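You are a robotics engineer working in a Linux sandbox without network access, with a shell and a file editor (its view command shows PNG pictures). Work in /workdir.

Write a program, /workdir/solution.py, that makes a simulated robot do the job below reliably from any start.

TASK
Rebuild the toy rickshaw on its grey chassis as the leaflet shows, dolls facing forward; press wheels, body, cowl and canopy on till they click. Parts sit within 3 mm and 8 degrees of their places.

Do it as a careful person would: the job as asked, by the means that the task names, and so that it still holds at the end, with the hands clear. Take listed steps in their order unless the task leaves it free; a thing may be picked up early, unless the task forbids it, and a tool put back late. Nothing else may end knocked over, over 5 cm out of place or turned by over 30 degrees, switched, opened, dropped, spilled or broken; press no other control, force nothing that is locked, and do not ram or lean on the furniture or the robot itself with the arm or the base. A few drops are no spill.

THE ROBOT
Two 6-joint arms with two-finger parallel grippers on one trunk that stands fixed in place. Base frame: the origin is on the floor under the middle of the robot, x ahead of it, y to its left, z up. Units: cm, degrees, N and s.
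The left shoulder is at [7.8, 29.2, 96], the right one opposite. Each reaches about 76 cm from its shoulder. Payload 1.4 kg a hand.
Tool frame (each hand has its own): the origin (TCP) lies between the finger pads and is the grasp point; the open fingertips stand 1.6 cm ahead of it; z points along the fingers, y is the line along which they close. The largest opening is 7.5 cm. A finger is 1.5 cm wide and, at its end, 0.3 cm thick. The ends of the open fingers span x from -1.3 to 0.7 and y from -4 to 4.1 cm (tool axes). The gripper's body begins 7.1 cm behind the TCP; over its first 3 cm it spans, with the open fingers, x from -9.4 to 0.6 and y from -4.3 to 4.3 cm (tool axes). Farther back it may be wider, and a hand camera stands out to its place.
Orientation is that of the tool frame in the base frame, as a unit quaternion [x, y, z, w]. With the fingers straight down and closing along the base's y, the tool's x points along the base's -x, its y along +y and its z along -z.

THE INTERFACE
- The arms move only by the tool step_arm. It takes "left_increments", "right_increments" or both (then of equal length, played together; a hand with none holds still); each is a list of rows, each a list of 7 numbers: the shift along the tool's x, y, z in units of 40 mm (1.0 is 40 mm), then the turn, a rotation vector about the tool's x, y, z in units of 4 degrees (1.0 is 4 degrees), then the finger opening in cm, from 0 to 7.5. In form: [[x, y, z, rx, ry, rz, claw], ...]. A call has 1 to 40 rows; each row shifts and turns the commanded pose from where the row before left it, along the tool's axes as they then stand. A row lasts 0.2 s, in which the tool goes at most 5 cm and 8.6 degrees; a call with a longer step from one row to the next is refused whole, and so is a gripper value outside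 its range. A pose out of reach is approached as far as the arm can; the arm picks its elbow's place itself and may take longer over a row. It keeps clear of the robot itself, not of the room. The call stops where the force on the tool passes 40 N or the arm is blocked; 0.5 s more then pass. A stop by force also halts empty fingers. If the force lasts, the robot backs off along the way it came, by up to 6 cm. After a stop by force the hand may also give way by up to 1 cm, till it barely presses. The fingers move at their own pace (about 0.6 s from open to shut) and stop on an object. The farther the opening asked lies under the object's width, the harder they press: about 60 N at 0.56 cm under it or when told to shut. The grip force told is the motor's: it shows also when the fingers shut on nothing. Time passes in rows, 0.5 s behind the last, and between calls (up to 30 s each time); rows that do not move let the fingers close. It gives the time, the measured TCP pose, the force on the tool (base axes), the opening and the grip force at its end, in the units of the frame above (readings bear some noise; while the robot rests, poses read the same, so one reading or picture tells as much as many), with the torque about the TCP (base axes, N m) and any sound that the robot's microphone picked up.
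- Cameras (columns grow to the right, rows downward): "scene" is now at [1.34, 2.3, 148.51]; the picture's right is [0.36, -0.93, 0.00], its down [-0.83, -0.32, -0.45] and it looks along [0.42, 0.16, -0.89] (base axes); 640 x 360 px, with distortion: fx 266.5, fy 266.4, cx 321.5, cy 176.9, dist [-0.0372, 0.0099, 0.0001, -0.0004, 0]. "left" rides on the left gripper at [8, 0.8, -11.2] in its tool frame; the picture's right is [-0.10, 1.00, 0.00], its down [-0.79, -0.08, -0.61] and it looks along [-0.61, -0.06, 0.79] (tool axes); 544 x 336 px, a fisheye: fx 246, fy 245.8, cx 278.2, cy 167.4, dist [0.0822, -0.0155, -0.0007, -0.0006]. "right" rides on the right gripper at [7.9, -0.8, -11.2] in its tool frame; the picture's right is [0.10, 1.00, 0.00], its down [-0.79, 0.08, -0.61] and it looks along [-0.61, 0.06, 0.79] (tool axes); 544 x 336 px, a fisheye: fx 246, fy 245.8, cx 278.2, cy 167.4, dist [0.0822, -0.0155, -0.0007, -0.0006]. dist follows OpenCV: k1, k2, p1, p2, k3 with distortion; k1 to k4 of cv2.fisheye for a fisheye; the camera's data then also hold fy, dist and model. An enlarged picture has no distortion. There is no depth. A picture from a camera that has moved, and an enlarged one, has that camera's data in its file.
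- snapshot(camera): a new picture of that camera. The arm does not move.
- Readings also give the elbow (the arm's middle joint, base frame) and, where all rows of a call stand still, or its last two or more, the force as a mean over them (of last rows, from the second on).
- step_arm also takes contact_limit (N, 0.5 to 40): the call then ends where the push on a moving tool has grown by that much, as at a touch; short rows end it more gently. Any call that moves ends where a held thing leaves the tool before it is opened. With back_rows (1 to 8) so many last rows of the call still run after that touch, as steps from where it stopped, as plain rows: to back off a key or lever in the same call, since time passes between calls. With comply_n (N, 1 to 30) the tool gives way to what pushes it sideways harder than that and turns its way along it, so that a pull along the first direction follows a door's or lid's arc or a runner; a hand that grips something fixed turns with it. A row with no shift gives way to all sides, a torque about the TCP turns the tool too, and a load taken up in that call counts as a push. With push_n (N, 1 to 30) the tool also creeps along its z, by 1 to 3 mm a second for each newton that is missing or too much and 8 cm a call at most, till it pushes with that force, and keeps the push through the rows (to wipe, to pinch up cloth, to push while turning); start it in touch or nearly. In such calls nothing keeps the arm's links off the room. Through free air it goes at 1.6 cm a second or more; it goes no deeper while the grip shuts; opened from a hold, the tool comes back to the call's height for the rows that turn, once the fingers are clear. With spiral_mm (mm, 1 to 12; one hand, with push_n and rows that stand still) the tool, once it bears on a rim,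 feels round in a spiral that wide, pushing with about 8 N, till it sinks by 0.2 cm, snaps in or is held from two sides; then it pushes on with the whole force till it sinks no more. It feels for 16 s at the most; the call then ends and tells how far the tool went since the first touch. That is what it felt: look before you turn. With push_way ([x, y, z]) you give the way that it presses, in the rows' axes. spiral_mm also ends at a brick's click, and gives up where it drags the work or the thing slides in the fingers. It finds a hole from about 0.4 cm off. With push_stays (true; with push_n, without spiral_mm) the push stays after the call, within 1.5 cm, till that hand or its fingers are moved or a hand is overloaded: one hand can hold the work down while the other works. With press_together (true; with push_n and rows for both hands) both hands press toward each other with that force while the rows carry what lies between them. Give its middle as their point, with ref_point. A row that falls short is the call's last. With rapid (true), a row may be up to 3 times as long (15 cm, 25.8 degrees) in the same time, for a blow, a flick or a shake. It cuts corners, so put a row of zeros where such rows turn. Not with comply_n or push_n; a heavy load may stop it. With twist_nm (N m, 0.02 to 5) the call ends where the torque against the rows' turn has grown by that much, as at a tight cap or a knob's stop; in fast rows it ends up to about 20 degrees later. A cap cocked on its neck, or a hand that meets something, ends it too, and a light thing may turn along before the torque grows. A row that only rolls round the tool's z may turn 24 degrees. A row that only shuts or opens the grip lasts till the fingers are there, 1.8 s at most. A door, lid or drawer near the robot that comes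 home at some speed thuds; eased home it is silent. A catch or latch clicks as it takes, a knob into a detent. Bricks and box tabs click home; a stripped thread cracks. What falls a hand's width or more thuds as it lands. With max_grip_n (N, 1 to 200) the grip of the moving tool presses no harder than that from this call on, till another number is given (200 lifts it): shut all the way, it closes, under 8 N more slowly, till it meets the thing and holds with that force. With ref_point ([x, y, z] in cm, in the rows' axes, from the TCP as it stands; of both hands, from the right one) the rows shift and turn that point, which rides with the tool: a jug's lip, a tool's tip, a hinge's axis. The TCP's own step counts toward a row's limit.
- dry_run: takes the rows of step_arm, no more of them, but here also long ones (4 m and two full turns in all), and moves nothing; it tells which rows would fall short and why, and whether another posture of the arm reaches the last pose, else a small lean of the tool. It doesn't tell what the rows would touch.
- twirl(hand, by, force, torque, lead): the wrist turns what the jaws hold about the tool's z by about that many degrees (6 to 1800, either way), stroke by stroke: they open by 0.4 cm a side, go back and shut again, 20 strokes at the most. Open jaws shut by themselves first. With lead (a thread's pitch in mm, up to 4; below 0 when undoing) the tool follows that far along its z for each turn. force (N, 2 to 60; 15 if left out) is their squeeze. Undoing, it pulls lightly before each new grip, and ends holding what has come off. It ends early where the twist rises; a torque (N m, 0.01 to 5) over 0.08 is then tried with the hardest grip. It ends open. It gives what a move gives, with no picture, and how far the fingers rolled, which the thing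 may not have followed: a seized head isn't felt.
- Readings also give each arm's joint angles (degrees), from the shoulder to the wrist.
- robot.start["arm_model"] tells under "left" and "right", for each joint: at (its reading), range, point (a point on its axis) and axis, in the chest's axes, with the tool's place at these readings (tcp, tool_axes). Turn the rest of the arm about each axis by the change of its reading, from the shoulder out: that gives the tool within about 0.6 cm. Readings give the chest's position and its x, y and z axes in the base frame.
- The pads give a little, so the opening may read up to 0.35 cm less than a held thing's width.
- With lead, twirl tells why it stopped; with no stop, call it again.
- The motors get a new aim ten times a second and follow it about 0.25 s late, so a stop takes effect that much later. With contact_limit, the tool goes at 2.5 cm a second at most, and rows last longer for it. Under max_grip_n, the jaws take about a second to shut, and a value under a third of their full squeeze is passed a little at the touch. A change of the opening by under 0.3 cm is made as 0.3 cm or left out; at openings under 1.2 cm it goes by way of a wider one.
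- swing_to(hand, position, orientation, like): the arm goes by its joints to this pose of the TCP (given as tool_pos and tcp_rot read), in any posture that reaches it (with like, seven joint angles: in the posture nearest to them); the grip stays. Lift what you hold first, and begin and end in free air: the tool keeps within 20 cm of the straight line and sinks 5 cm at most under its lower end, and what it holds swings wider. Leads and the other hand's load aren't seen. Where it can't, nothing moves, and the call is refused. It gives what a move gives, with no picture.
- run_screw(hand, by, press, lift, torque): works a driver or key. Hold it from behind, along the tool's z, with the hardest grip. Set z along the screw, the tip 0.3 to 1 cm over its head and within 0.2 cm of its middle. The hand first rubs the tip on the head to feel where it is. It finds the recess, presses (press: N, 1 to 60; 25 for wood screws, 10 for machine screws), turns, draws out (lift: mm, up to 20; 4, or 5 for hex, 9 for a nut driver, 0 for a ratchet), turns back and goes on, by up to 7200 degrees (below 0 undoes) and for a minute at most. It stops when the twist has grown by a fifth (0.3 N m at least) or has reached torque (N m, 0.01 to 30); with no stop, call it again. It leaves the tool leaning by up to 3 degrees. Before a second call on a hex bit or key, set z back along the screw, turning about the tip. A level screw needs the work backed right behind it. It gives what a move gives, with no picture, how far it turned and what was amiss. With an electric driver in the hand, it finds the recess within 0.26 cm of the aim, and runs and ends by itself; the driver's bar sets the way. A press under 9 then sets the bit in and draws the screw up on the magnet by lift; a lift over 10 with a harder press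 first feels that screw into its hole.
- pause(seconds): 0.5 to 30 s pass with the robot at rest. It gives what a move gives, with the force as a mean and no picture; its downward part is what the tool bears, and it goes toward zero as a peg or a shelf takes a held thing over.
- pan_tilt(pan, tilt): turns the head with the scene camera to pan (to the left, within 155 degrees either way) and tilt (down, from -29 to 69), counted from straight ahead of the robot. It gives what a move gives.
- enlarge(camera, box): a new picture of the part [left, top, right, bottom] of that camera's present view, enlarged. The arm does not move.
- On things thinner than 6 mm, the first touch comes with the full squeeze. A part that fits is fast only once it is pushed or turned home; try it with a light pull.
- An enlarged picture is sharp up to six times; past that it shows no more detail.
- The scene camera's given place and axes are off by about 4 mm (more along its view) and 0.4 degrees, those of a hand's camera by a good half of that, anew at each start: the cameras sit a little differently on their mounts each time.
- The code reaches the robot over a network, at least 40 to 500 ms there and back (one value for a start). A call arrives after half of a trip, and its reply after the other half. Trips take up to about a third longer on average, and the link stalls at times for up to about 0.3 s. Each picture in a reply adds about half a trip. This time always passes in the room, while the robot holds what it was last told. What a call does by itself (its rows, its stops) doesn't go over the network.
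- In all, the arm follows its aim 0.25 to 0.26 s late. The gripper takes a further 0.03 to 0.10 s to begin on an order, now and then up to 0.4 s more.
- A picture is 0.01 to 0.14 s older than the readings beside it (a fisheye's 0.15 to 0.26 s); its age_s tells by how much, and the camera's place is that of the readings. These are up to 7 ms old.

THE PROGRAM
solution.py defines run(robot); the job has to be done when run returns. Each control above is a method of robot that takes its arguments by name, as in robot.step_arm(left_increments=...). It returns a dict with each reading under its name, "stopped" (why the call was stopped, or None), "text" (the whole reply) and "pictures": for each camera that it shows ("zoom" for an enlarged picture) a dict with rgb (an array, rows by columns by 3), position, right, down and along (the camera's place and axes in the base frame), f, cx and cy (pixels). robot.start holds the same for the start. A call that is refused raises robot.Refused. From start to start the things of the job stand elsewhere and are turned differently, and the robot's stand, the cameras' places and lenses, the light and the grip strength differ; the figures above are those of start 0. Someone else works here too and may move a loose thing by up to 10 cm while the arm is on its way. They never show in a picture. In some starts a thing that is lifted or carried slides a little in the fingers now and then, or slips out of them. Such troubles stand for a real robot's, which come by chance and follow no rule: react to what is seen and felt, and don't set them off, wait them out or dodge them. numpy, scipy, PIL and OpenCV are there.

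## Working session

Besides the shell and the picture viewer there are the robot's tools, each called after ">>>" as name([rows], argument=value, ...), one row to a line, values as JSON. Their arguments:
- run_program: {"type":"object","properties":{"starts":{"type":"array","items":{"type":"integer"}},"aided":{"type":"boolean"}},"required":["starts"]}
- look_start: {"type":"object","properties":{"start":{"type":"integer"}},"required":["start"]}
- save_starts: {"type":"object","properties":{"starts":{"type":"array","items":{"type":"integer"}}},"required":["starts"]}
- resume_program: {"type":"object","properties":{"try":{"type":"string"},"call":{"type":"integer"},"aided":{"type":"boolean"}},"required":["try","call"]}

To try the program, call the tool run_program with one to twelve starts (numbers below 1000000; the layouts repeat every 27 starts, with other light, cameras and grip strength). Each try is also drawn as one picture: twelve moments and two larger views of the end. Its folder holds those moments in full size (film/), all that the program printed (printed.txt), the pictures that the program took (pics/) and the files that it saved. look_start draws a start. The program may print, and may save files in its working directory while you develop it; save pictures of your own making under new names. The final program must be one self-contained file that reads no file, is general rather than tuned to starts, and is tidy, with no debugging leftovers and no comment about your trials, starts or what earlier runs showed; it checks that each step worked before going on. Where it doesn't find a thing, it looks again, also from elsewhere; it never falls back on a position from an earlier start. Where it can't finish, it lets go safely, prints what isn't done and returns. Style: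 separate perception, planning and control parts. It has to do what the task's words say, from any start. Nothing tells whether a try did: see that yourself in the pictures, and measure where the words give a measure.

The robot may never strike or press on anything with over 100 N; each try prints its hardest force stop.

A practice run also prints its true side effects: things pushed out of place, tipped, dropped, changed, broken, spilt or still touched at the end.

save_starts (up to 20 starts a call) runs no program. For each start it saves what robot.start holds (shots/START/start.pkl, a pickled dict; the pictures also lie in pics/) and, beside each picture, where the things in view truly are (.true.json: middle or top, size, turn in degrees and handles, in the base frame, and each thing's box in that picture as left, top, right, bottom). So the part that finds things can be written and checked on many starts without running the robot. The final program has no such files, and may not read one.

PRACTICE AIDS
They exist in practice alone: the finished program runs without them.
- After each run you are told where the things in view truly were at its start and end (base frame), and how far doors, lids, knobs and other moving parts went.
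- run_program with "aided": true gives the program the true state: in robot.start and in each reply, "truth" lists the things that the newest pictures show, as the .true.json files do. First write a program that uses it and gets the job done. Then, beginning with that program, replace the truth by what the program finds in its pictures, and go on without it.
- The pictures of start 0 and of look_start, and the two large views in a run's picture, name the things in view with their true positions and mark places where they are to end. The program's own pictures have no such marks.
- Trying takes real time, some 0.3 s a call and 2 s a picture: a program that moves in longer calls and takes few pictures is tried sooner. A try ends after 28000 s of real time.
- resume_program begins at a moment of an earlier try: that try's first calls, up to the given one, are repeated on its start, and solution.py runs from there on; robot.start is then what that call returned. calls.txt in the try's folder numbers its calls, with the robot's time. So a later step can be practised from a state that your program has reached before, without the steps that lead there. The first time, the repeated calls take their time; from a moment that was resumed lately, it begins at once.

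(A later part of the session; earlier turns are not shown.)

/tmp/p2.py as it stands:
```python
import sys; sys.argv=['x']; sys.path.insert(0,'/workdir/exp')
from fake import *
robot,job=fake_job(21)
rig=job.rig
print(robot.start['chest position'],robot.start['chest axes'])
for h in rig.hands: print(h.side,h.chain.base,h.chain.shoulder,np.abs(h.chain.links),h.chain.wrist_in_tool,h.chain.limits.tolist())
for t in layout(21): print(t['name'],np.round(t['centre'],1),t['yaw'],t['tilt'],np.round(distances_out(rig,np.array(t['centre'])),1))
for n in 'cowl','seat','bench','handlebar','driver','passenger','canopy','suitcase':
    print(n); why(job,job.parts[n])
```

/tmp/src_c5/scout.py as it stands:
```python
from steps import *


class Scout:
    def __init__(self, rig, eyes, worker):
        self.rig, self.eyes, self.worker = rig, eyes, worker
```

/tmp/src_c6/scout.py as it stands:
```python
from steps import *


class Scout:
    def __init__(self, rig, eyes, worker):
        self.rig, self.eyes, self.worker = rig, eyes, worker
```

```bash
cd /workdir && cat src/scout.py
```

```text
import functools
import numpy as np
from scipy.ndimage import gaussian_filter
from geo import *
from spot import *
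from stray import *
from steps import *


class Finder:
    """Goes through one overview of a hand: checks the known things in it and seeks the lost ones."""

    def __init__(self, eyes, hand, point):
        self.rig, self.eyes, self.hand = eyes.rig, eyes, hand
        self.view = Overview(hand.picture(point, 0.62 * norm(point - hand.camera.pose[:3, 3])), *self.expected())

    def expected(self, but=()):
        """The table, and the things whose places are well known, as the camera should see them."""
        seen = inv(self.hand.camera.pose)
        known = [(thing.shape, seen @ thing.pose) for thing in self.rig.scenery
                 if thing not in but and self.vagueness(thing) < 0.6 + thing.shape.reach / 20]
        return seen @ self.rig.table.pose, known

    def vagueness(self, thing):
        return np.sqrt(np.linalg.eigvalsh(self.rig.belief.doubt(self.hand.camera, thing)[:3, :3])[-1])

    def go_through(self):
        loose = sorted((thing for thing in self.rig.things if not thing.holder and thing.shape.lines is None),
                       key=lambda thing: -thing.shape.reach)
        traced = self.trace(LEAFLET, np.arange(-40, 41, 4), 0.32), self.trace(TRAY, np.arange(0, 180, 5), 0.32)
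        for thing in loose:
            if thing.found and thing.parent is self.rig.table:
                self.check(thing)
        for index, thing in enumerate(loose):
            if not thing.found and all(other.found for other in loose[:index] if other.shape is thing.shape):
                self.seek(thing)
        if not traced[1]:
            self.trace(TRAY, np.arange(0, 180, 5), 0.32)
        self.view.update(*self.expected())

    def trace(self, shape, headings, least):
        """Finds the leaflet or the trays; tells whether one was seen."""
        rig, camera, left = self.rig, self.hand.camera, [thing for thing in self.rig.things if thing.shape is shape]
        self.view.update(*self.expected(left))
        taken, traces = [], self.view.traces(shape, headings)
        for (merit, t), (next_best, _) in zip(traces, traces[1:]):
            twice = any(norm((t - other)[:3, 3]) < 22 for other in taken)
            if merit + 0.6 * (merit - next_best) < least or twice or not left:
                continue
            taken.append(t)
            thing = min(left, key=lambda thing: norm((thing.pose - camera.pose @ t)[:3, 3]) if thing.found else 22)
            left.remove(thing)
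            t = shape.nearest_alike(t, inv(camera.pose) @ thing.pose)
            noise = np.sqrt(0.5 / merit) * np.array([(0.3, 0.3, 0.5), (1.5, 1.5, 1)])
            if thing.found and rig.belief.surprise(camera, thing, t, *noise) < 5:
                rig.belief.tell(camera, thing, t, *noise)
            elif not thing.found or merit > 1.2 * least:
                self.enter(thing, t, spread(*noise))
                settle(rig, thing)
        return bool(taken)

    def enter(self, thing, t, covariance):
        thing.place(self.hand.camera, t, covariance)
        thing.attach(self.rig.table)
        thing.found = True

    def is_near(self, thing, points):
        """Which points on the table may be where a thing was last seen."""
        return norm((points - apply(thing.local, thing.shape.middle))[:, :2]) < 1.5 + 3 * self.vagueness(thing)

    def twins(self, thing):
        return [other for other in self.rig.things if other.shape is thing.shape and other is not thing and other.found
                and not other.holder]

    def check(self, thing):
        """Measures a thing that is in sight. If it is not clearly where it should be, it is recognised anew."""
        camera, belief = self.hand.camera, self.rig.belief
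        self.view.update(*self.expected(thing.members))
        if not self.in_sight(thing.shape, inv(camera.pose) @ thing.pose, 0.8):
            return
        picture = self.vagueness(thing) < 0.6 and self.hand.picture(thing.middle, thing.shape.reach + 2)
        clear = thing.sure and picture and self.eyes.fit(picture, self.hand, thing).agreement > 0.85
        anew = not clear and (picture or not self.twins(thing))
        fit = anew and self.recognise(thing, functools.partial(self.is_near, thing))
        if fit:
            fit.pose = thing.shape.nearest_alike(fit.pose, inv(camera.pose) @ thing.pose)
            if belief.surprise(camera, thing, fit.pose, 0.4, (4, 4, 90 if thing.shape.round else 4)) < 4:
                thing.sure |= fit.sure
            elif (fit.sure or not thing.sure
                  or fit.merit > 0.72 and self.eyes.fit(fit.picture, self.hand, thing).agreement < fit.agreement - 0.1):
                return self.take_in(thing, fit)
            else:
                fit = None
        if picture:
            doubted = not (thing.sure or fit) and self.eyes.fit(picture, self.hand, thing).agreement < 0.75
            thing.found = not doubted and self.eyes.take_in(picture, self.hand, thing) is not False
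        elif fit:
            thing.loosen(spread(0, (0, 0, 90 * thing.shape.round)))
            belief.absorb(camera, thing, fit)

    def seek(self, thing):
        def likely(points):
            taken = [self.is_near(twin, points) for twin in self.twins(thing)]
            return (distances_out(self.rig, points).min(0) < 70) & (points[:, 0] > 15) & ~np.any(taken, 0)

        self.view.update(*self.expected())
        fit = self.recognise(thing, likely)
        if fit:
            self.take_in(thing, fit)

    def take_in(self, thing, fit):
        self.enter(thing, fit.pose, spread(2, 20))
        self.rig.belief.absorb(self.hand.camera, thing, fit)
        thing.sure = fit.sure
        settle(self.rig, thing)

    def in_sight(self, shape, t, share):
        points, lens = apply(t, shape.skin[:, :3]), self.hand.lens
        return np.mean(self.view.shows(points) & lens.inside(lens.pixels(points))) > share

    def recognise(self, thing, likely):
        """Enlarges the places that look most like a thing with all that sits on it; gives the fit that proves it."""
        shape = thing.shape.joined((part.shape, inv(thing.pose) @ part.pose) for part in thing.members[1:])
        view, camera, fits = self.view, self.hand.camera, []
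        places = [view.guesses(shape, ray) for ray in view.spots(shape, likely, 8)]
        places = [guesses for guesses in places if guesses[0][0] > 0.27 and self.in_sight(shape, guesses[0][1], 0.6)]
        for guesses in sorted(places, key=lambda guesses: -guesses[0][0])[:3]:
            picture = self.hand.picture(apply(camera.pose @ guesses[0][1], shape.middle), shape.reach + 2)
            fits.append(view.proof(picture, shape, guesses, self.rig.belief.doubt(camera, self.rig.table)))
            if fits[-1] and fits[-1].merit > 0.78:
                break
        return max(filter(None, fits), key=lambda fit: fit.merit, default=None)


def settle(rig, thing):
    """Takes in that a thing lies flat on the table or in a tray, if it looks so."""
    trays = [tray for tray in rig.things if tray.shape is TRAY and tray.found]
    beyond = min((np.max(np.abs(apply(inv(tray.pose) @ thing.pose, thing.shape.corners)[:, :2]) - TRAY.high[:2], 1)
                  for tray in trays), key=np.min, default=np.ones(1))
    if thing.shape.lines is not None or beyond.min() > 0 and len(trays) == 2:
        height, cm, degrees = 0, 0.03, 0.5
    elif beyond.max() < 0:
        height, cm, degrees = TRAY_FLOOR, 0.03, 0.5
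    else:
        height, cm, degrees = TRAY_FLOOR / 2 + 0.4 * (beyond.min() < 0), 0.35, 3
    foot, steadiness = max(((thing.free_spin() @ inv(rest), steadiness) for rest, steadiness in thing.shape.rests),
                           key=lambda entry: (thing.local @ entry[0])[2, 2])
    now, degrees = thing.local @ foot, max(degrees, 4 * (5 < steadiness < 10))
    flat = shift(*now[:2, 3], height) @ turn("z", heading(now[:3, 0]))
    surprise = rig.belief.surprise(rig.table, thing, flat, (30, 30, 0.15 + cm), (1 + degrees, 1 + degrees, 90), foot)
    if thing.shape.lines is not None or surprise < 3.5:
        rig.belief.tell(rig.table, thing, flat, (30, 30, cm), (degrees, degrees, 90), foot)


class Scout:
    """Chooses where the hands look, till everything is found."""

    def __init__(self, rig, eyes, worker):
        self.rig, self.eyes, self.worker = rig, eyes, worker
        for name, shape in (("leaflet", LEAFLET), ("tray", TRAY), ("tray", TRAY), ("block", BLOCK)):
            Thing(rig, name, shape)
        self.looks = []

    @property
    def lost(self):
        return [thing for thing in self.rig.things if not thing.found and thing.shape is not BLOCK]

    def survey(self):
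        """Finds the things and the table's extent. Both hands look at the middle, so that they agree on it."""
        rig = self.rig
        self.search()
        found = [thing for thing in rig.things if thing.found and thing.shape is not LEAFLET]
        if not found:
            raise Trouble("nothing is found on the table")
        brinks = []
        for hand in rig.hands:
            points = np.vstack([apply(thing.local, thing.shape.corners) for thing in found])
            middle = np.r_[(points.min(0) + points.max(0))[:2] / 2 - (4, 0), rig.level]
            finder = self.look(hand, middle, lambda sights: 12 * (1 + sights[:, 2]))
            brinks.append(finder and Overview(hand.picture(), *finder.expected()).brink(points))
        rig.ground, rig.fences = bounds(rig, points, [brink for brink in brinks if brink is not None])
        self.search()

    def search(self, thorough=False):
        """Looks where lost things are likeliest, from ever other sides; if thorough, at the whole table."""
        rig, unseen = self.rig, np.ones(GROUND.shape[:2])
        for tray in [thing for thing in rig.things if thing.shape is TRAY]:
            if any(thing.parent and norm(thing.middle - tray.middle) < 17 for thing in self.lost):
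                tray.found = False
        sought = set(self.lost)
        for count in range(10):
            wanted = [thing for thing in self.lost if thing.shape.pinches or count < 5]
            if not wanted and not (thorough and np.mean(unseen[rig.ground > 0]) > 0.25 and count < 5):
                self.confirm()
                wanted = [thing for thing in self.lost if thing.shape.pinches]
                if not wanted:
                    break
            ground = np.dstack([GROUND, np.full(unseen.shape, rig.level + 1)])
            screens = self.screens()
            odds = unseen * lying_odds(rig, wanted, ground, screens)
            point = ground[np.unravel_index(gaussian_filter(odds, 7, mode="constant").argmax(), odds.shape)]
            lots = np.random.default_rng(0).uniform(size=odds.shape)
            nearby = odds * np.exp(-(norm(ground - point) / 12) ** 2) * lots
            spots = ground.reshape(-1, 3)[np.argsort(-nearby, None)[:24]]
            for hand in self.hands_for(point):
                finder = self.look(hand, point,
                                   lambda sights: 12 * (1 + sights[:, 2]) + 8 * hidden(spots, sights, screens))
                if finder:
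                    unseen[finder.view.shows(apply(inv(hand.camera.pose), ground), 25)] *= 0.05
                    break
            unseen[norm(ground - point) < 10] *= 0.7
            sought.update(self.lost)
        for thing in sought:
            if thing.found:
                settle(rig, thing)
            for part in thing.members[1:] if not thing.found else ():
                part.found = False

    def rummage(self, vehicle, things):
        """Seeks lost things on the vehicle and against it, in pictures from some sides."""
        views = []
        for hand in self.rig.hands * 2 if things else ():
            self.get_ready(hand, vehicle.middle)
            if self.view_anew(hand, vehicle.middle, lambda sights: 10 * (sights[:, 2] + 0.87) ** 2, (23, 27, 32)):
                picture = hand.picture(vehicle.middle, 10)
                if self.eyes.take_in(picture, hand, vehicle):
                    views.append((picture, inv(hand.camera.pose) @ vehicle.pose, self.eyes.others(hand, None)))
        for thing in sorted(things, key=lambda thing: -thing.shape.reach) if views[1:] else ():
            bearers = [(part.shape, inv(vehicle.pose) @ part.pose) for part in vehicle.members]
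            stray = find_stray(views, thing.shape, bearers)
            if stray:
                thing.place(vehicle, *stray)
                thing.found = thing.sure = True
                for _, at, known in views:
                    known.append((thing.shape, at @ thing.local))

    def confirm(self):
        """Looks from near and from the side at the things that might lie otherwise than they seemed to."""
        for thing in [thing for thing in self.rig.things if thing.shape.pinches] * 2:
            if thing.found and not thing.sure:
                self.look_closer(thing)
        for thing in self.rig.things:
            thing.sure = True

    def look_closer(self, thing):
        points, screens = thing.surface, self.screens(thing)
        lengthwise = thing.pose[:3, np.argmax(thing.shape.high - thing.shape.low)]

        def wish(sights):
            return (12 * (sights[:, 2] + 0.6) ** 2 + 2 * (sights @ lengthwise) ** 2
                    + 10 * hidden(points, sights, screens))

        for hand in self.hands_for(thing.middle):
            if self.look(hand, thing.middle, wish, thing.shape.reach + np.array([20, 25, 31])):
                break

    def screens(self, but=None):
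        return [(thing.shape, thing.pose) for thing in self.rig.scenery
                if isinstance(thing, Thing) and not thing.holder and thing is not but]

    def hands_for(self, point):
        return sorted(self.rig.hands, key=lambda hand: norm((point - hand.chain.base)[:2]) + 25 * bool(hand.load))

    def look(self, hand, point, wish, distances=FAR_VIEWS):
        """Looks at a point from a new side and goes through what is seen; gives None if the hand can't get there."""
        self.get_ready(hand, point)
        if not self.view_anew(hand, point, wish, distances):
            return None
        finder = Finder(self.eyes, hand, point)
        finder.go_through()
        return finder

    def get_ready(self, hand, point):
        """Clears the room over a point for a hand, and shuts its fingers so that they hide less."""
        column = np.array([(*point[:2], point[2] + height, 12) for height in (10, 25, 40)])
        for each in self.rig.hands:
            self.worker.rise(each)
        if gap_between(Room(hand).mate, column) < 4:
            self.worker.make_way(self.rig.other(hand), column)
        hand.claw = 0

    def view_anew(self, hand, point, wish, distances=NEAR_VIEWS):
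        """Brings a hand to a sight of a point that is unlike the latest ones; tells whether it could."""
        def staleness(sights):
            return sum(3 * np.exp(-(norm(point - earlier) / 10) ** 2 - (angle_to(sights, sight) / 22) ** 2)
                       for earlier, sight in self.looks[-8:])

        arrived = self.worker.view(hand, point, lambda sights: wish(sights) + staleness(sights), distances)
        if arrived:
            self.looks.append((point, unit(point - hand.camera.pose[:3, 3])))
        return arrived

    def peer(self, hand, thing):
        """Brings a hand to a new and open sight of a thing from near; tells whether it could."""
        points, screens = thing.surface, self.screens(thing)
        self.worker.rise(hand)
        return self.view_anew(hand, thing.middle,
                              lambda sights: 6 * (sights[:, 2] + 0.5) ** 2 + 10 * hidden(points, sights, screens))

    def face(self, doll):
        """Finds which way a doll faces: from its sides, and best from its front."""
        merits, spins = 0, turn("z", np.arange(0, 360, 4))
        hand, screens = self.hands_for(doll.middle)[0], self.screens(doll)

        def wish(sights):
            from_behind = count * (sights @ doll.pose[:3, 0])
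            return 12 * (sights[:, 2] + 0.45) ** 2 + 12 * hidden(head[None], sights, screens) + 3 * from_behind

        self.get_ready(hand, doll.middle)
        for count in range(3):
            head = apply(doll.pose, HEAD)
            if not self.view_anew(hand, head, wish):
                continue
            picture = hand.picture(doll.middle, 4)
            doll.loosen(spread(0, (0, 0, 15)))
            if not self.eyes.take_in(picture, hand, doll):
                doll.found = False
                raise Trouble(f"the {doll.name} is not where it was")
            poses = inv(hand.camera.pose) @ doll.pose @ spins
            merits += facing(picture, doll.shape, poses, self.eyes.others(hand, doll))
            doll.reframe(spins[merits.argmax()])
            merits = np.roll(merits, -merits.argmax())
            doll.loosen(spread(0, (0, 0, 5)))
            self.eyes.take_in(picture, hand, doll)
            if count and self.looks[-1][1] @ doll.pose[:3, 0] < -0.4:
                break
```

```bash
cd /workdir && cat src/job.py
```

```text
from collections import Counter
import cv2
import numpy as np
from geo import *
from scout import *

DECK = 1.2
BODY_AT, COWL_AT, CANOPY_AT = shift(3.52, 0, DECK), shift(12.01, 0, DECK), shift(6.33, 0, DECK + 2.7)
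WHEELS_AT = [shift(x, side * y, 0.7) @ turn("x", -90 * side)
             for x, y in ((2.82, 2.56), (14.73, 0.42)) for side in (1, -1)]
BODY_VIA = np.array([shift(0, y, z) @ turn("x", roll)
                     for y, z, roll in ((0.3, 1.5, 0), (0.3, 1.25, 7), (-0.15, 1.25, 7), (-0.3, 0.98, 0))])
MOUNTS = dict(  # each part's seat, in the leaflet's order
    body=Seat("chassis", BODY_AT, (1.35, 0.8), clicks=True, via=BODY_VIA),
    cowl=Seat("chassis", COWL_AT, (0.8,), clicks=True),
    seat=Seat("chassis", shift(8.89, 0, DECK), (0.73,)),
    bench=Seat("chassis", BODY_AT @ shift(-1.24, 0, 0.9), (2.3, 0.6), lead=0.2),
    handlebar=Seat("chassis", COWL_AT @ shift(-0.9, 0, 2.68), (0.98,), bear=0.25),
    driver=Seat("seat", shift(z=1.99), (0.8,), lead=0.25, fall=0.15),
    passenger=Seat("bench", shift(z=1.3), (0.8,), lead=0.3, fall=0.15),
    canopy=Seat("chassis", CANOPY_AT, (2.3, 0.39), clicks=True, lead=-0.25, flank=(-3.2, 0, 4), top=(-2, 0, 5.61)),
    suitcase=Seat("chassis", CANOPY_AT @ shift(-1.75, 0, 5.61), (0.8,), fall=0.2))
SNAP_FORCE = 25  # N that it may take to press a part on
PEGGED = "handlebar", "driver", "passenger"  # the parts that are free to turn in their seats
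UNSTEADY = "seat", *PEGGED  # the parts that a jolt may move
BAR_ENDS = np.array([(0, y, 1.51) for y in (-1.85, -1.45, 1.45, 1.85)])
PARTS = dict(chassis=CHASSIS, body=BODY, cowl=COWL, seat=SEAT, bench=BENCH, handlebar=HANDLEBAR, driver=DRIVER,
             passenger=PASSENGER, canopy=CANOPY, suitcase=SUITCASE)
SETBACKS = Trouble, ValueError, IndexError, cv2.error  # also what a picture or a plan with nothing in it may raise


class Job:
    """Builds the rickshaw in the leaflet's order."""

    def __init__(self, robot):
        self.rig = rig = Rig(robot)
        self.eyes = Eyes(rig)
        self.worker = Worker(rig, self.eyes)
        self.parts = {name: Thing(rig, name, shape) for name, shape in PARTS.items()}
        self.wheels = [Thing(rig, "wheel", WHEEL) for _ in WHEELS_AT]
        self.chassis = self.parts["chassis"]
        self.scout = Scout(rig, self.eyes, self.worker)
        self.stationed = False
        self.meetings = []  # the poses in which a hand has so far tried to press on the present wheel
        self.pieces = {}  # the parts that have clicked on the chassis, with their poses on it
        self.seated = {}  # the parts that were last brought to their seats, and whether they were then seen to sit well

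    def steps_left(self, possible=True):
        """What is still to do, in its order: a label, a method and its arguments.
        It is not possible to mount what the canopy covers, nor a wheel on a laden vehicle."""
        covered = list(MOUNTS)[:list(MOUNTS).index("canopy")] if possible and self.is_mounted("canopy") else []
        steps = [("look around", self.look_around)] if self.rig.site is None else []
        for n, at in enumerate([] if covered or possible and self.chassis.members[1:] else WHEELS_AT):
            if all(norm((at - local)[:3, 3]) > 0.1 for local in self.pieces.values()):
                steps.append((f"mount wheel {n + 1}", self.mount_wheel, at))
        if not self.is_standing():
            steps.append(("stand the chassis on its wheels", self.station))
        for name in MOUNTS:
            if self.is_askew(name):
                steps.append((f"straighten the {name}", self.straighten, self.parts[name]))
            elif not (self.is_mounted(name) or name in covered):
                steps.append((f"mount the {name}", self.mount, name))
        return steps

    def is_standing(self):
        return self.stationed and not self.chassis.holder and self.chassis.pose[2, 2] > 0.95

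    def seat_of(self, name):
        return MOUNTS[name]._replace(carrier=self.parts[MOUNTS[name].carrier])

    def is_mounted(self, name):
        thing, seat = self.parts[name], self.seat_of(name)
        degrees = 7 if self.seated.get(thing) and name != "handlebar" else 5.5
        return thing in self.pieces if seat.clicks else seat.holds(thing, degrees)

    def is_askew(self, name):
        return name == "handlebar" and self.seat_of(name).bears(self.parts[name]) and not self.is_mounted(name)

    def run(self):
        tries, smooth = Counter(), True
        while self.steps_left() or not smooth:
            label = next((label for label, *_ in self.steps_left()), "look the rickshaw over")
            tries[label] += 1
            if tries[label] > 10:
                break
            smooth = self.attempt(label, smooth, tries[label])
        self.finish()

    def attempt(self, label, smooth, count):
        """Does the next step, after a new look if the last one went wrong; tells whether this one went well."""
        try:
            if self.rig.pops and self.pieces and self.chassis.found:
                self.recount()
            if not smooth and self.rig.site is not None:
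                thorough, self.rig.disturbed = self.rig.disturbed or count in (3, 5, 8), False
                self.review()
                self.rummage(10)
                self.scout.search(thorough)
                self.rummage(np.inf)
                self.stationed &= count != 4 or norm((self.chassis.middle - self.rig.site[:3, 3])[:2]) < 6
            for _, action, *arguments in self.steps_left()[:1]:
                action(*arguments)
            self.rig.cramps = 0
            return True
        except SETBACKS as trouble:
            print(f"Trying to {label}: {trouble}")
            return False

    def finish(self):
        """Puts down what is still held, takes the hands away and tells how things stand."""
        left, worker = [label for label, *_ in self.steps_left(possible=False)], self.worker
        for action in (worker.set_aside, worker.let_down, None):
            for hand in self.rig.hands:
                try:
                    if action is None:
                        worker.go(hand, worker.parking(hand))
                    elif hand.load:
                        action(hand.load)
                except SETBACKS as trouble:
                    print(f"Clearing the {hand.side} hand: {trouble}")
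        print("Not done: " + ", ".join(left) if left else "The rickshaw is built.")

    def look_around(self):
        for hand in self.rig.hands:
            self.eyes.know_fingers(hand)
        self.scout.survey()
        self.choose_site()

    def choose_site(self):
        """Ranks the places for the vehicle, also by how many parts can be brought there without a new grasp."""
        places, costs = sites(self.rig, self.chassis)
        if not len(places):
            raise Trouble("there is no free place on the table")
        for name, (carrier, local, *_) in MOUNTS.items():
            thing = self.parts[name]
            if thing.found and thing.parent is self.rig.table and carrier == "chassis":
                spins = turn("z", np.arange(0, 360, 360 / thing.shape.alike))
                seats = places @ shift(-7.5, 0, 1.05) @ local @ spins[:, None]
                costs = costs + carrying_costs(self.rig, thing, seats).min(0)
        order = np.argsort(costs)[:60]
        self.rig.site = places[order[0]]
        return places[order], costs[order]

    def station(self):
        """Stands the vehicle on its wheels where both hands reach it."""
        places, costs = self.choose_site()
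        rest = min((rest for rest, _ in self.chassis.shape.rests), key=lambda rest: -rest[2, 2])
        if not self.worker.lay(self.chassis, [(places @ rest, 2 * (costs - costs[0]))]):
            raise Trouble("the chassis can't be stood on its wheels")
        self.rig.site, self.stationed = pose(self.chassis.middle * [1, 1, 0] + self.rig.level * UP), True

    def merge(self, thing, seat):
        """A part that has clicked on is from now on a piece of the chassis."""
        self.pieces[thing], self.chassis.shape = seat.local, self.chassis.shape.joined([(thing.shape, seat.local)])
        self.rig.things.remove(thing)

    def recount(self):
        """Looks from some sides whether all pieces are still on the chassis; one that is not is a loose part again."""
        rig, eyes, chassis, sums = self.rig, self.eyes, self.chassis, np.zeros((len(self.pieces), 2))
        rolls, play = turn("x", np.arange(-12, 13, 6)), spread(0.5, 3, pose(chassis.shape.middle))
        for hand in [hand for hand in rig.hands if hand is not chassis.holder] * 2:
            picture = self.scout.peer(hand, chassis) and hand.picture(chassis.middle, 10)
            views = [(hand, picture)]
            if picture and (eyes.take_in(picture, hand, chassis) or eyes.find_moved(views, chassis, rolls, play)):
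                sums += [eyes.rate(picture, hand, piece.shape, chassis.pose @ at) for piece, at in self.pieces.items()]
        rig.pops, ratings = 0, (sums[:, 0] + 2) / (sums[:, 1] + 2)
        if ratings.min() < 0.5:
            piece = list(self.pieces)[ratings.argmin()]
            piece.place(chassis, self.pieces.pop(piece), spread(2, 20))
            piece.attach(rig.table)
            piece.found = False
            rig.things.append(piece)
            chassis.shape = CHASSIS.joined((other.shape, at) for other, at in self.pieces.items())
            raise Trouble(f"the {piece.name} has come off")

    def mount_wheel(self, local):
        rig, worker, chassis = self.rig, self.worker, self.chassis
        seat = Seat(chassis, local, (0.8,), True, 0.4 * (abs(local[1, 3]) < 1))
        loose = [wheel for wheel in self.wheels if wheel in rig.things]
        wheel = min(loose, key=lambda wheel: (not wheel.holder, not wheel.found, norm(wheel.middle - rig.site[:3, 3])))
        presser = rig.other(chassis.holder) if chassis.holder else rig.hands[
            distances_out(rig, np.array([wheel.middle for wheel in loose])).sum(1).argmin()]
        holder = rig.other(presser)
        for _ in range(3):
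            worker.fetch(chassis, lambda hand, grasps: holding_costs(grasps, local) + (0 if hand is holder else np.inf))
            worker.fetch(wheel, lambda hand, grasps: pressing_costs(grasps) + (0 if hand is presser else np.inf))
            if chassis.holder:
                break
        else:
            raise Trouble("the chassis and a wheel can't be held at once")
        options = []
        for spin in turn("z", np.arange(0, 360, 30) - heading(inv(wheel.local)[:3, 1])):
            holding, pressing = inv(local @ spin) @ inv(chassis.local), inv(wheel.local)
            gap = gap_between(hand_spheres(pressing, presser.width + 0.8), hand_spheres(holding, holder.width))
            clear = chassis.shape.gap(inv(local @ spin), hand_spheres(pressing, presser.width + TIGHT)) > -0.03
            sides = (holder, holding, holder.width), (presser, shift(z=1) @ pressing, presser.width)
            found = clear and gap > 0.4 and meeting(rig, *sides, 45, 4, SNAP_FORCE)
            if found:
                cost = found[0] + penalty(gap, 1.2, 0.4) + 3 * (local @ spin @ pressing)[0, 1] ** 2
                cost += 3 * sum(angle_between(found[1] @ pressing, tried) < 20 for tried in self.meetings)
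                options.append((cost, spin, found[1] @ holding, found[1] @ pressing))
        if not options:
            wheel.failures.append((presser, inv(wheel.local)))
            worker.set_aside(wheel)
            raise Trouble("the hands can't meet")
        _, spin, holding, pressing = min(options, key=lambda option: option[0])
        seat = seat._replace(local=local @ spin)
        worker.go(holder, holding, still=3)
        worker.may_have_slid(chassis)
        worker.check_hold(chassis)
        pops = rig.pops
        self.meetings.append(pressing)
        worker.insert(wheel, seat)
        rig.pops, self.meetings = pops, []
        self.merge(wheel, seat)

    def mount(self, name):
        worker, thing, seat = self.worker, self.parts[name], self.seat_of(name)
        self.clear_strays(thing)
        seats = [seat._replace(local=seat.local @ turn("z", spin)) for spin in (0, 180)[:thing.shape.alike]]
        if thing.shape.round and thing.found and not thing.holder:
            self.scout.face(thing)
        hand = worker.fetch(thing,
                            lambda who, grasps: np.min([mounting_costs(who, thing, grasps, s) for s in seats], 0))
        self.seated.pop(thing, None)
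        seat = min(seats, key=lambda seat: mounting_costs(hand, thing, present_grasp(thing), seat)[0])
        worker.go(hand, seat.above(seat.depths[0] + 2.5) @ inv(thing.local), still=1)
        self.post_watcher(thing, seat)
        self.seated[thing] = False
        if seat.top is None:
            worker.insert(thing, seat)
        else:
            worker.drop_in(thing, seat)
            self.check_seat(self.parts["handlebar"], [self.rig.other(hand)])
            worker.press_on(hand, thing, seat)
        if seat.clicks:
            self.merge(thing, seat)
        else:
            thing.loosen(spread(0.1, 2, pose(thing.shape.middle)))
            self.rig.belief.tell(seat.carrier, thing, seat.local, (0.04, 0.04, 0.02), (0.7, 0.7, 60))
        if len(self.chassis.members) > 1:
            self.check_seat(self.parts["handlebar"] if seat.clicks else thing, self.rig.hands)

    def clear_strays(self, thing):
        """Puts aside, from the top down, what lies on the vehicle out of its seat; but the last if it is this thing."""
        strays = {each for part in self.chassis.members[1:] for each in part.members
                  if not (self.is_mounted(part.name) or self.is_askew(part.name))}
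        for part in sorted(strays, key=lambda part: -part.middle[2]):
            strays.remove(part)
            if strays or part is not thing:
                self.worker.set_aside(part)

    def straighten(self, thing):
        """Turns a part straight in its seat; if no finger gets at it, it is mounted anew."""
        hands, seat = self.rig.hands, self.seat_of(thing.name)
        if self.worker.straighten(thing, seat, BAR_ENDS, lambda: self.verify(thing, self.views_of(thing, hands), True)):
            self.check_seat(thing, hands)
        elif self.is_mounted("canopy"):
            raise Trouble(f"the {thing.name} can't be reached")
        else:
            self.mount(thing.name)

    def post_watcher(self, thing, seat):
        """Has the free hand look at the seat of a held part, and measures both."""
        hand, depths = thing.holder, seat.depths
        tools = seat.pose @ pose(np.outer([0, depths[0] + 1.6], UP)) @ inv(thing.local)
        points = apply(seat.above(depths[-1]), thing.shape.corners[::1 + len(thing.shape.corners) // 16])
        screens = [(hand.tool.shape, shift(z=depths[-1]) @ tools[0]),
                   *((part.shape, part.pose) for part in self.chassis.members)]
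        self.worker.watch(hand, tools, apply(seat.pose, 0.8 * UP), points, screens)
        self.worker.may_have_slid(thing)
        self.worker.check_hold(thing)
        hands = self.rig.other(hand), hand
        if not any(self.eyes.measure(who, self.chassis.members, self.chassis.middle, 10)[0] for who in hands):
            self.chassis.found = False
            raise Trouble("the chassis is not where it was")

    def views_of(self, thing, hands):
        """The pictures that some hands take of a part's seat, as far as the vehicle is not missed in them."""
        views = [(hand, hand.picture(*self.seat_of(thing.name).in_sight(thing))) for hand in hands]
        return [(hand, picture) for hand, picture in views
                if self.eyes.take_in(picture, hand, self.chassis) is not False]

    def verify(self, part, views, spins):
        """Whether a loose part is at its seat; None if the views don't show it."""
        part.loosen(spread(0.02, (0.5, 0.5, 7 if spins else 1)))
        seen = self.eyes.verify(views, part, spread(0.3, (5, 5, 35 if spins else 5), pose(part.shape.middle)))
        part.found &= seen is not False
        return seen

    def check_seat(self, thing, roamers):
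        """Sees whether a loose part sits as it should, and whether the unsteady ones have kept their places.
        If that part or the handlebar is hidden, some hands may roam to see it."""
        bar, views = self.parts["handlebar"], self.views_of(thing, self.rig.hands)
        parts = [thing, *(part for part in self.chassis.members if part.name in UNSTEADY and part is not thing)]
        seen = {part: self.verify(part, views, part in (thing, bar) and part.name in PEGGED) for part in parts}
        for part in parts:
            for hand in [hand for hand in roamers if hand.load is None and part in (thing, bar)] * 2:
                if seen[part] is None and self.scout.peer(hand, part):
                    seen[part] = self.verify(part, self.views_of(part, [hand]), part is bar)
        self.seated[thing] = self.is_mounted(thing.name)
        for part in parts:
            if not (self.is_mounted(part.name) or self.is_askew(part.name)):
                raise Trouble(f"the {part.name} does not sit right")

    def review(self):
        """Looks from other sides whether parts that went missing at their seats sit in them after all."""
        for name in MOUNTS if self.is_standing() and self.chassis.found else ():
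            thing, seat = self.parts[name], self.seat_of(name)
            if not seat.carrier.found:
                thing.found &= thing.parent is not seat.carrier
            elif thing in self.seated and not (thing.found or seat.clicks):
                thing.place(seat.carrier, seat.local, spread(0.04, (0.7, 0.7, 5)))
                thing.found = True
                views = self.views_of(thing, [hand for hand in self.rig.hands if self.scout.peer(hand, thing)])
                thing.found = bool(self.verify(thing, views, name in PEGGED))

    def rummage(self, within):
        """Seeks on the vehicle the lost parts that were last seen within so many cm of it."""
        if self.is_standing() and self.chassis.found:
            self.scout.rummage(self.chassis, [thing for thing in self.scout.lost if thing.name in MOUNTS
                                              and norm((thing.middle - self.chassis.middle)[:2]) < within])


def holding_costs(grasps, wheel_at):
    """How well grasps of the chassis suit the pressing on of a wheel."""
    tools, costs = grasps.pose, np.full(len(grasps.pose), np.inf)
    fit = np.flatnonzero((np.abs(tools[:, 2, 2]) > 0.8) & (np.abs(tools[:, 1, 1]) > 0.95))
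    spheres = hand_spheres(tools[fit], grasps.width[fit])
    gaps = np.min([WHEEL.gap(wheel_at @ shift(z=height), spheres) for height in (0, 1, 2, 3)], 0)
    axle = apply(inv(tools[fit]), wheel_at[:3, 3])
    costs[fit] = (penalty(gaps, 0.8, 0.25) + 2 * penalty(-norm(axle - UP), -2, -4.5) + 2 * (axle[:, 0] < 0)
                  + 12 * (1 - np.abs(tools[fit, 2, 2])))
    return costs


def pressing_costs(grasps):
    """How well grasps of a wheel suit pressing it on: from the spokes' side, with the fingers short of its back."""
    clear = lowest(hand_spheres(grasps.pose, grasps.width)) > 0.02
    return np.where(clear & (lean(grasps.pose) < 50), (lean(grasps.pose) / 22) ** 2, np.inf)


def carrying_costs(rig, thing, seats):
    """What it costs, beyond the cheapest grasp, to bring a thing straight from where it lies to each seat."""
    grasps, totals, least = grasps_of(thing.shape), [], np.inf
    for hand in rig.hands:
        costs = visit_costs(hand, thing.shape, grasps, thing.pose[None])[0] + grasps.cost
        best = np.argsort(costs)[:40]
        tools = seats[..., None, :, :] @ grasps.pose[best]
        totals.append((costs[best] + reach_cost(hand, tools, shift(z=3) @ tools, tools @ shift(z=-3.5))).min(-1))
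        least = min(least, costs.min())
    return np.minimum(np.min(totals, 0) - least, Ways.PUT) if np.isfinite(least) else np.zeros(seats.shape[:-2])


def mounting_costs(hand, thing, grasps, seat):
    """How well grasps suit bringing a part down on its seat."""
    tools = seat.pose @ grasps.pose
    costs = reach_cost(hand, tools, shift(z=seat.depths[0] + 1.6) @ tools, tools @ shift(z=-3.5))
    fair_lean = 45 if not seat.clicks else 25 if seat.top else 12
    costs = np.where(lean(tools) < 80, costs + (lean(tools) / fair_lean) ** 2, np.inf)
    if seat.top is not None:
        astride = (grasps.width > 5) & (np.abs(grasps.pose[:, 1, 1]) > 0.95) & (lean(tools) < 45)
        later = (seat.pose @ pose(point, grasps.pose[:, :3, :3]) @ shift(*-FINGERTIP)
                 for point in (seat.flank, seat.top + 3 * UP))
        costs = np.where(astride, costs + reach_cost(hand, *later), np.inf)
    return Room(hand, [thing], alone=True).crowding(costs, tools, grasps.width)
```

```bash
cd /workdir && cat exp/fake.py | head -150; time python /tmp/p2.py 2>&1 | cut -c1-200 | tail -70
```

```text
"""kinematic stand-in for the robot: rows are followed exactly, no pictures"""
import sys,pickle,json,time
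sys.path.insert(0,'/workdir/src'); sys.path.insert(0,'/workdir/exp')
from job import *
from scipy.spatial import Delaunay
np.set_printoptions(precision=2,suppress=True,linewidth=200)
NAMES={'rickshaw chassis':'chassis','rear bench':'bench','passenger doll':'passenger','driver seat':'seat','driver doll':'driver','handlebar':'handlebar','toy suitcase':'suitcase',
 'rickshaw wheel':'wheel','rear body':'body','front cowl':'cowl','rickshaw canopy':'canopy','white parts tray':'white','cream parts tray':'cream'}
def true_pose(t,shape):
    T=shift(*t['centre'])@turn('z',t['yaw'])
    if t['tilt']>60: T=T@turn('y',90)
    return T@shift(*-shape.middle)
def layout(s):
    T={}
    for c in ('left','right','scene'):
        for t in json.load(open(f'/workdir/shots/{s}/pics/000_{c}.true.json'))['things']: T[(t['name'],tuple(t['centre']))]=t
    T=list(T.values()); names=[t['name'] for t in T]; Z=list(layout(0)) if s else T
    def rel(a,b):
        A,B=[[t for t in Z if t['name']==n][0] for n in (a,b)]; mine=[t for t in T if t['name']==b][0]
        c=apply(shift(*mine['centre'])@turn('z',mine['yaw']-B['yaw']),np.array(A['centre'])-B['centre']); T.append(dict(A,centre=c,yaw=A['yaw']+mine['yaw']-B['yaw']))
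    if 'cream parts tray' not in names: rel('cream parts tray','rear body')
    if 'white parts tray' not in names: rel('white parts tray','front cowl')
    if names.count('rickshaw wheel')<4:
        T=[t for t in T if t['name']!='rickshaw wheel']; B=[t for t in Z if t['name']=='rear body'][0]; mine=[t for t in T if t['name']=='rear body'][0]
        for A in Z:
            if A['name']=='rickshaw wheel': T.append(dict(A,centre=apply(shift(*mine['centre'])@turn('z',mine['yaw']-B['yaw']),np.array(A['centre'])-B['centre'])))
    if 'handlebar' not in names: rel('handlebar','front cowl')
    return T
def inform(job,truth,cm=(.15,.15,.05),deg=(.3,.3,2),strip=12):
    rig=job.rig; wheels=list(job.wheels); trays=[]; rig.fences=[]
    for t in truth:
        n=NAMES.get(t['name'])
        if n is None: continue
        th=wheels.pop() if n=='wheel' else job.parts[n] if n in job.parts else Thing(rig,n,TRAY)
        if th.shape is TRAY: trays.append(th)
        th.place(rig.table,inv(rig.table.pose)@true_pose(t,th.shape),spread(cm,deg)); th.found=True
        if n=='white': white=th
    back=max(23.8,*[apply(inv(white.pose),p.middle)[1]+9.65+2 for p in job.parts.values() if p.found and abs(apply(inv(white.pose),p.middle)[0])<18])
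    L=Thing(rig,'leaflet',LEAFLET); L.place(rig.table,shift(z=-white.local[2,3])@white.local@shift(0,back,0)@turn('z',90),spread(0,0)); L.found=True
    for t in truth:
        if 'leaflet' in t['name']: L.place(rig.table,shift(*t['centre'][:2],0)@turn('z',t['yaw']+90),spread(0,0))
    rig.belief.tell(None,rig.table,shift(0,0,74),.02,1)
    g=GROUND
    c=np.vstack([apply(t.pose,[(a*20,b,0) for a in(-1,1) for b in(-11-strip,15)])[:,:2] for t in trays]); E=ConvexHull(c).equations
    rig.ground=np.minimum(-(g@E[:,:2].T+E[:,2]).max(-1),g[...,0]-16)
class Fake:
    def __init__(s,n):
        s.start=pickle.load(open(f'/workdir/shots/{n}/start.pkl','rb')); s.r=dict(s.start); s.Refused=KeyError; s.ch={k:Chain(s.start,k) for k in('left','right')}; s.clock=0; s.n=0; s.pics=0
        s.T={k:s.ch[k].pose(np.array(s.r[k+'_joint angles'])[JOINTS]) for k in s.ch}; s.want=0; s.push=0
    def pause(s,**a): return s.r
    def step_arm(s,**a):
        s.n+=1; s.r['heard']=None
        for k in s.ch:
            rows=a.get(k+'_increments')
            if rows:
                for r in rows:
                    assert norm(np.array(r[:3]))*4<5 and norm(np.array(r[3:6]))*4<8.6 and 0<=r[6]<=7.5
                    s.T[k]=s.T[k]@pose(np.array(r[:3])*4,rot(np.radians(r[3:6])*4))
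                    l=s.ch[k].leeway(s.ch[k].inverse(s.T[k]))
                    if l<-1: print('  !! leeway',k,round(l,1),s.ch[k].inverse(s.T[k]))
                h=[h for h in s.rig.hands if h.side==k][0]
                s.r[k+'_width']=r[6] if r[6]>0 else s.r[k+'_width'] if h.load else s.want-.09
                dt=.2*len(rows)+.6
            q=np.zeros(7); q[JOINTS]=s.ch[k].inverse(s.T[k])
            s.r.update({k+'_tool_pos':s.T[k][:3,3],k+'_tcp_rot':Rotation.from_matrix(s.T[k][:3,:3]).as_quat(),k+'_joint angles':q,k+'_contact_force':[0,0,0]})
        s.clock+=dt; s.r['stopped']=None; s.r['text']=''; return s.r
def fake_job(n,verbose=True,truth=None):
    robot=Fake(n); job=Job(robot); robot.rig=job.rig; del job.rig.things[-4:]; inform(job,truth or layout(n)); W=job.worker; job.log=[]
    def measure(hand,things,*a,**k): robot.pics+=1; return [True]*len(things)
    job.eyes.measure=measure; job.eyes.take_in=job.eyes.verify=lambda *a:True; Hand.picture=lambda *a:None; job.scout.face=lambda *a:None
    ci=W.close_in
    def close_in(thing,step): robot.want=step.width; ci(thing,step)
    W.close_in=close_in
    def push_home(h,g,seat,*a):
        h.move(seat.pose@g); job.rig.clicks+=seat.clicks; return True
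    ls=W.look_at_seat
    def look_at_seat(h,th,seat):
        if not th.holder: th.local=seat.local
        return ls(h,th,seat)
    W.look_at_seat=look_at_seat
    vw=W.view
    def view(*a,**k):
        r=vw(*a,**k); job.log+=['NOVIEW']*(not r); return r
    W.view=view
    W.push_home=push_home
    for k in('take','put','hand_over'):
        def f(thing,step,k=k,g=getattr(W,k)):
            job.log.append(f'{k[0]}{step.hand.side[0].upper()}:{thing.name}')
            if verbose: print('  ',k,thing.name,step.hand.side,'w',step.width,'at',apply(step.grasp,(0,0,1)),'z',step.grasp[:3,2],'x',step.grasp[:3,0],'' if step.place is None else step.place[:3,3])
            return g(thing,step)
        setattr(W,k,f)
    return robot,job
def why(job,th):
    rig=job.rig; G=grasps_of(th.shape); G=G._replace(pose=th.free_spin()@G.pose)
    for h in rig.hands:
        c=visit_costs(h,th.shape,G,th.pose[None])[0]; ok=np.flatnonzero(np.isfinite(c)); print(' ',h.side,'reachable',len(ok),'of',len(c))
        if not len(ok): continue
        tools=th.pose@G.pose[ok]; sp=arm_spheres(h,tools,h.solve(tools)[0],G.width[ok]+SPARE)
        gaps={o.name:o.shape.gap(o.pose,sp) for o in rig.things if o.found and o is not th}; m=np.min(list(gaps.values()),0)
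        for i in np.argsort(-m)[:6]: print('    w',G.width[ok[i]],'z',tools[i,:3,2],'x',tools[i,:3,0],f'c {c[ok[i]]+G.cost[ok[i]]:.1f}',{k:round(float(v[i]),2) for k,v in gaps.items() if v[i]<.7})
if __name__=='__main__':
    for n in map(int,sys.argv[2:]):
        t0=time.time(); robot,job=fake_job(n,sys.argv[1]=='v'); job.choose_site(); err=''
        try:
            for w in WHEELS_AT: job.mount_wheel(w)
            job.station()
            for m in MOUNTS: job.mount(m)
            job.finish()
        except Trouble as e: err='TROUBLE '+str(e)
        print(n,job.rig.site[:2,3],round(heading(job.chassis.pose[:3,0])),f'mem {__import__("resource").getrusage(0).ru_maxrss//1000} cpu {time.time()-t0:.0f} sim {robot.clock:.0f} calls {robot.n} pics {robot.pics}',' '.join(job.log),err,flush=True)
rickshaw wheel [59.1 47.9 74.9] -95.0 0 [56.  94.3]
rickshaw wheel [58.4 41.  74.9] -95.0 0 [53.5 88.2]
rickshaw wheel [57.8 34.  74.9] -95.0 0 [52.  82.3]
rear body [69.5 52.1 76. ] -95.0 0 [ 67.2 103.8]
front cowl [67.9 -1.7 75.7] -90.0 0 [69.5 68.1]
rickshaw canopy [ 67.9 -17.3  77.6] -90.0 0 [77.9 63.2]
cream parts tray [64.7 43.9 74.7] -95.0 0 [60.3 94.4]
white parts tray [ 62.9 -11.5  74.8] -90.0 0 [70.4 59.8]
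cowl
  left reachable 0 of 1982
  right reachable 0 of 1982
seat
  left reachable 20 of 1064
    w 0.38 z [ 0.71  0.   -0.71] x [-0.71 -0.   -0.71] c 9.3 {}
    w 0.38 z [ 0.59  0.   -0.81] x [-0.81 -0.   -0.59] c 8.8 {}
    w 0.38 z [ 0.59  0.   -0.81] x [-0.81 -0.   -0.59] c 5.8 {}
    w 0.38 z [ 0.71  0.   -0.71] x [-0.71 -0.   -0.71] c 6.3 {}
    w 0.38 z [ 0.59  0.   -0.81] x [-0.81 -0.   -0.59] c 6.3 {}
    w 0.38 z [ 0.81  0.   -0.59] x [-0.59 -0.   -0.81] c 9.8 {}
  right reachable 23 of 1064
    w 0.38 z [ 0.59  0.   -0.81] x [-0.81 -0.   -0.59] c 6.5 {}
    w 0.38 z [ 0.71  0.   -0.71] x [-0.71 -0.   -0.71] c 6.3 {}
    w 0.38 z [ 0.59  0.   -0.81] x [-0.81 -0.   -0.59] c 9.4 {}
    w 0.38 z [ 0.71  0.   -0.71] x [-0.71 -0.   -0.71] c 9.3 {}
    w 0.38 z [ 0.59  0.   -0.81] x [-0.81 -0.   -0.59] c 6.7 {}
    w 0.38 z [ 0.81  0.   -0.59] x [-0.59 -0.   -0.81] c 9.8 {}
bench
  left reachable 12 of 1444
    w 0.71 z [ 0.7  -0.06 -0.71] x [-0.7   0.06 -0.71] c 6.8 {}
    w 0.71 z [ 0.7  -0.06 -0.71] x [-0.7   0.06 -0.71] c 3.8 {}
    w 0.71 z [ 0.7  -0.06 -0.71] x [-0.7   0.06 -0.71] c 2.8 {}
    w 0.71 z [ 0.7  -0.06 -0.71] x [-0.7   0.06 -0.71] c 4.3 {}
    w 0.71 z [ 0.7  -0.06 -0.71] x [-0.7   0.06 -0.71] c 2.2 {}
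    w 0.71 z [ 0.7  -0.06 -0.71] x [-0.7   0.06 -0.71] c 2.0 {}
  right reachable 0 of 1444
handlebar
  left reachable 0 of 3236
  right reachable 0 of 3236
driver
  left reachable 0 of 8360
  right reachable 42 of 8360
    w 1.66 z [ 0.7   0.09 -0.71] x [-0.7  -0.09 -0.71] c 15.4 {'canopy': 0.35}
    w 1.66 z [ 0.7   0.09 -0.71] x [-0.7  -0.09 -0.71] c 18.4 {'canopy': 0.34}
    w 1.66 z [ 0.7   0.09 -0.71] x [-0.7  -0.09 -0.71] c 15.8 {'canopy': 0.29}
    w 1.66 z [ 0.7   0.09 -0.71] x [-0.7  -0.09 -0.71] c 14.4 {'canopy': 0.24}
    w 1.66 z [ 0.8   0.1  -0.59] x [-0.58 -0.07 -0.81] c 18.8 {'canopy': 0.27, 'white': 0.23}
    w 1.66 z [ 0.7   0.09 -0.71] x [-0.7  -0.09 -0.71] c 13.8 {'canopy': 0.16}
passenger
  left reachable 85 of 8360
    w 1.66 z [ 0.53  0.25 -0.81] x [-0.73 -0.34 -0.59] c 20.5 {}
    w 1.66 z [ 0.64  0.3  -0.71] x [-0.64 -0.3  -0.71] c 18.3 {}
    w 1.66 z [ 0.53  0.25 -0.81] x [-0.73 -0.34 -0.59] c 17.7 {}
    w 1.66 z [ 0.64  0.3  -0.71] x [-0.64 -0.3  -0.71] c 15.3 {}
    w 1.66 z [ 0.53  0.25 -0.81] x [-0.73 -0.34 -0.59] c 16.3 {}
    w 1.66 z [ 0.64  0.3  -0.71] x [-0.64 -0.3  -0.71] c 14.3 {}
  right reachable 0 of 8360
canopy
  left reachable 0 of 1740
  right reachable 2 of 1740
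    w 1.8 z [ 0.81  0.   -0.59] x [-0.59 -0.   -0.81] c 9.3 {}
    w 1.8 z [ 0.71  0.   -0.71] x [-0.71 -0.   -0.71] c 8.8 {}
suitcase
  left reachable 0 of 2400
  right reachable 90 of 2400
    w 3.8 z [ 0.14 -0.07 -0.99] x [-0.88  0.45 -0.16] c 10.1 {}
    w 3.8 z [ 0.28 -0.14 -0.95] x [-0.85  0.43 -0.31] c 9.2 {}
    w 3.8 z [ 0.4  -0.21 -0.89] x [-0.79  0.4  -0.45] c 9.5 {}
    w 3.8 z [ 0.14 -0.07 -0.99] x [-0.88  0.45 -0.16] c 7.1 {}
    w 2.6 z [ 0.07  0.14 -0.99] x [-0.45 -0.88 -0.16] c 9.9 {}
    w 3.8 z [ 0.28 -0.14 -0.95] x [-0.85  0.43 -0.31] c 6.2 {}
real	0m9.651s
user	0m17.507s
sys	0m0.484s
```

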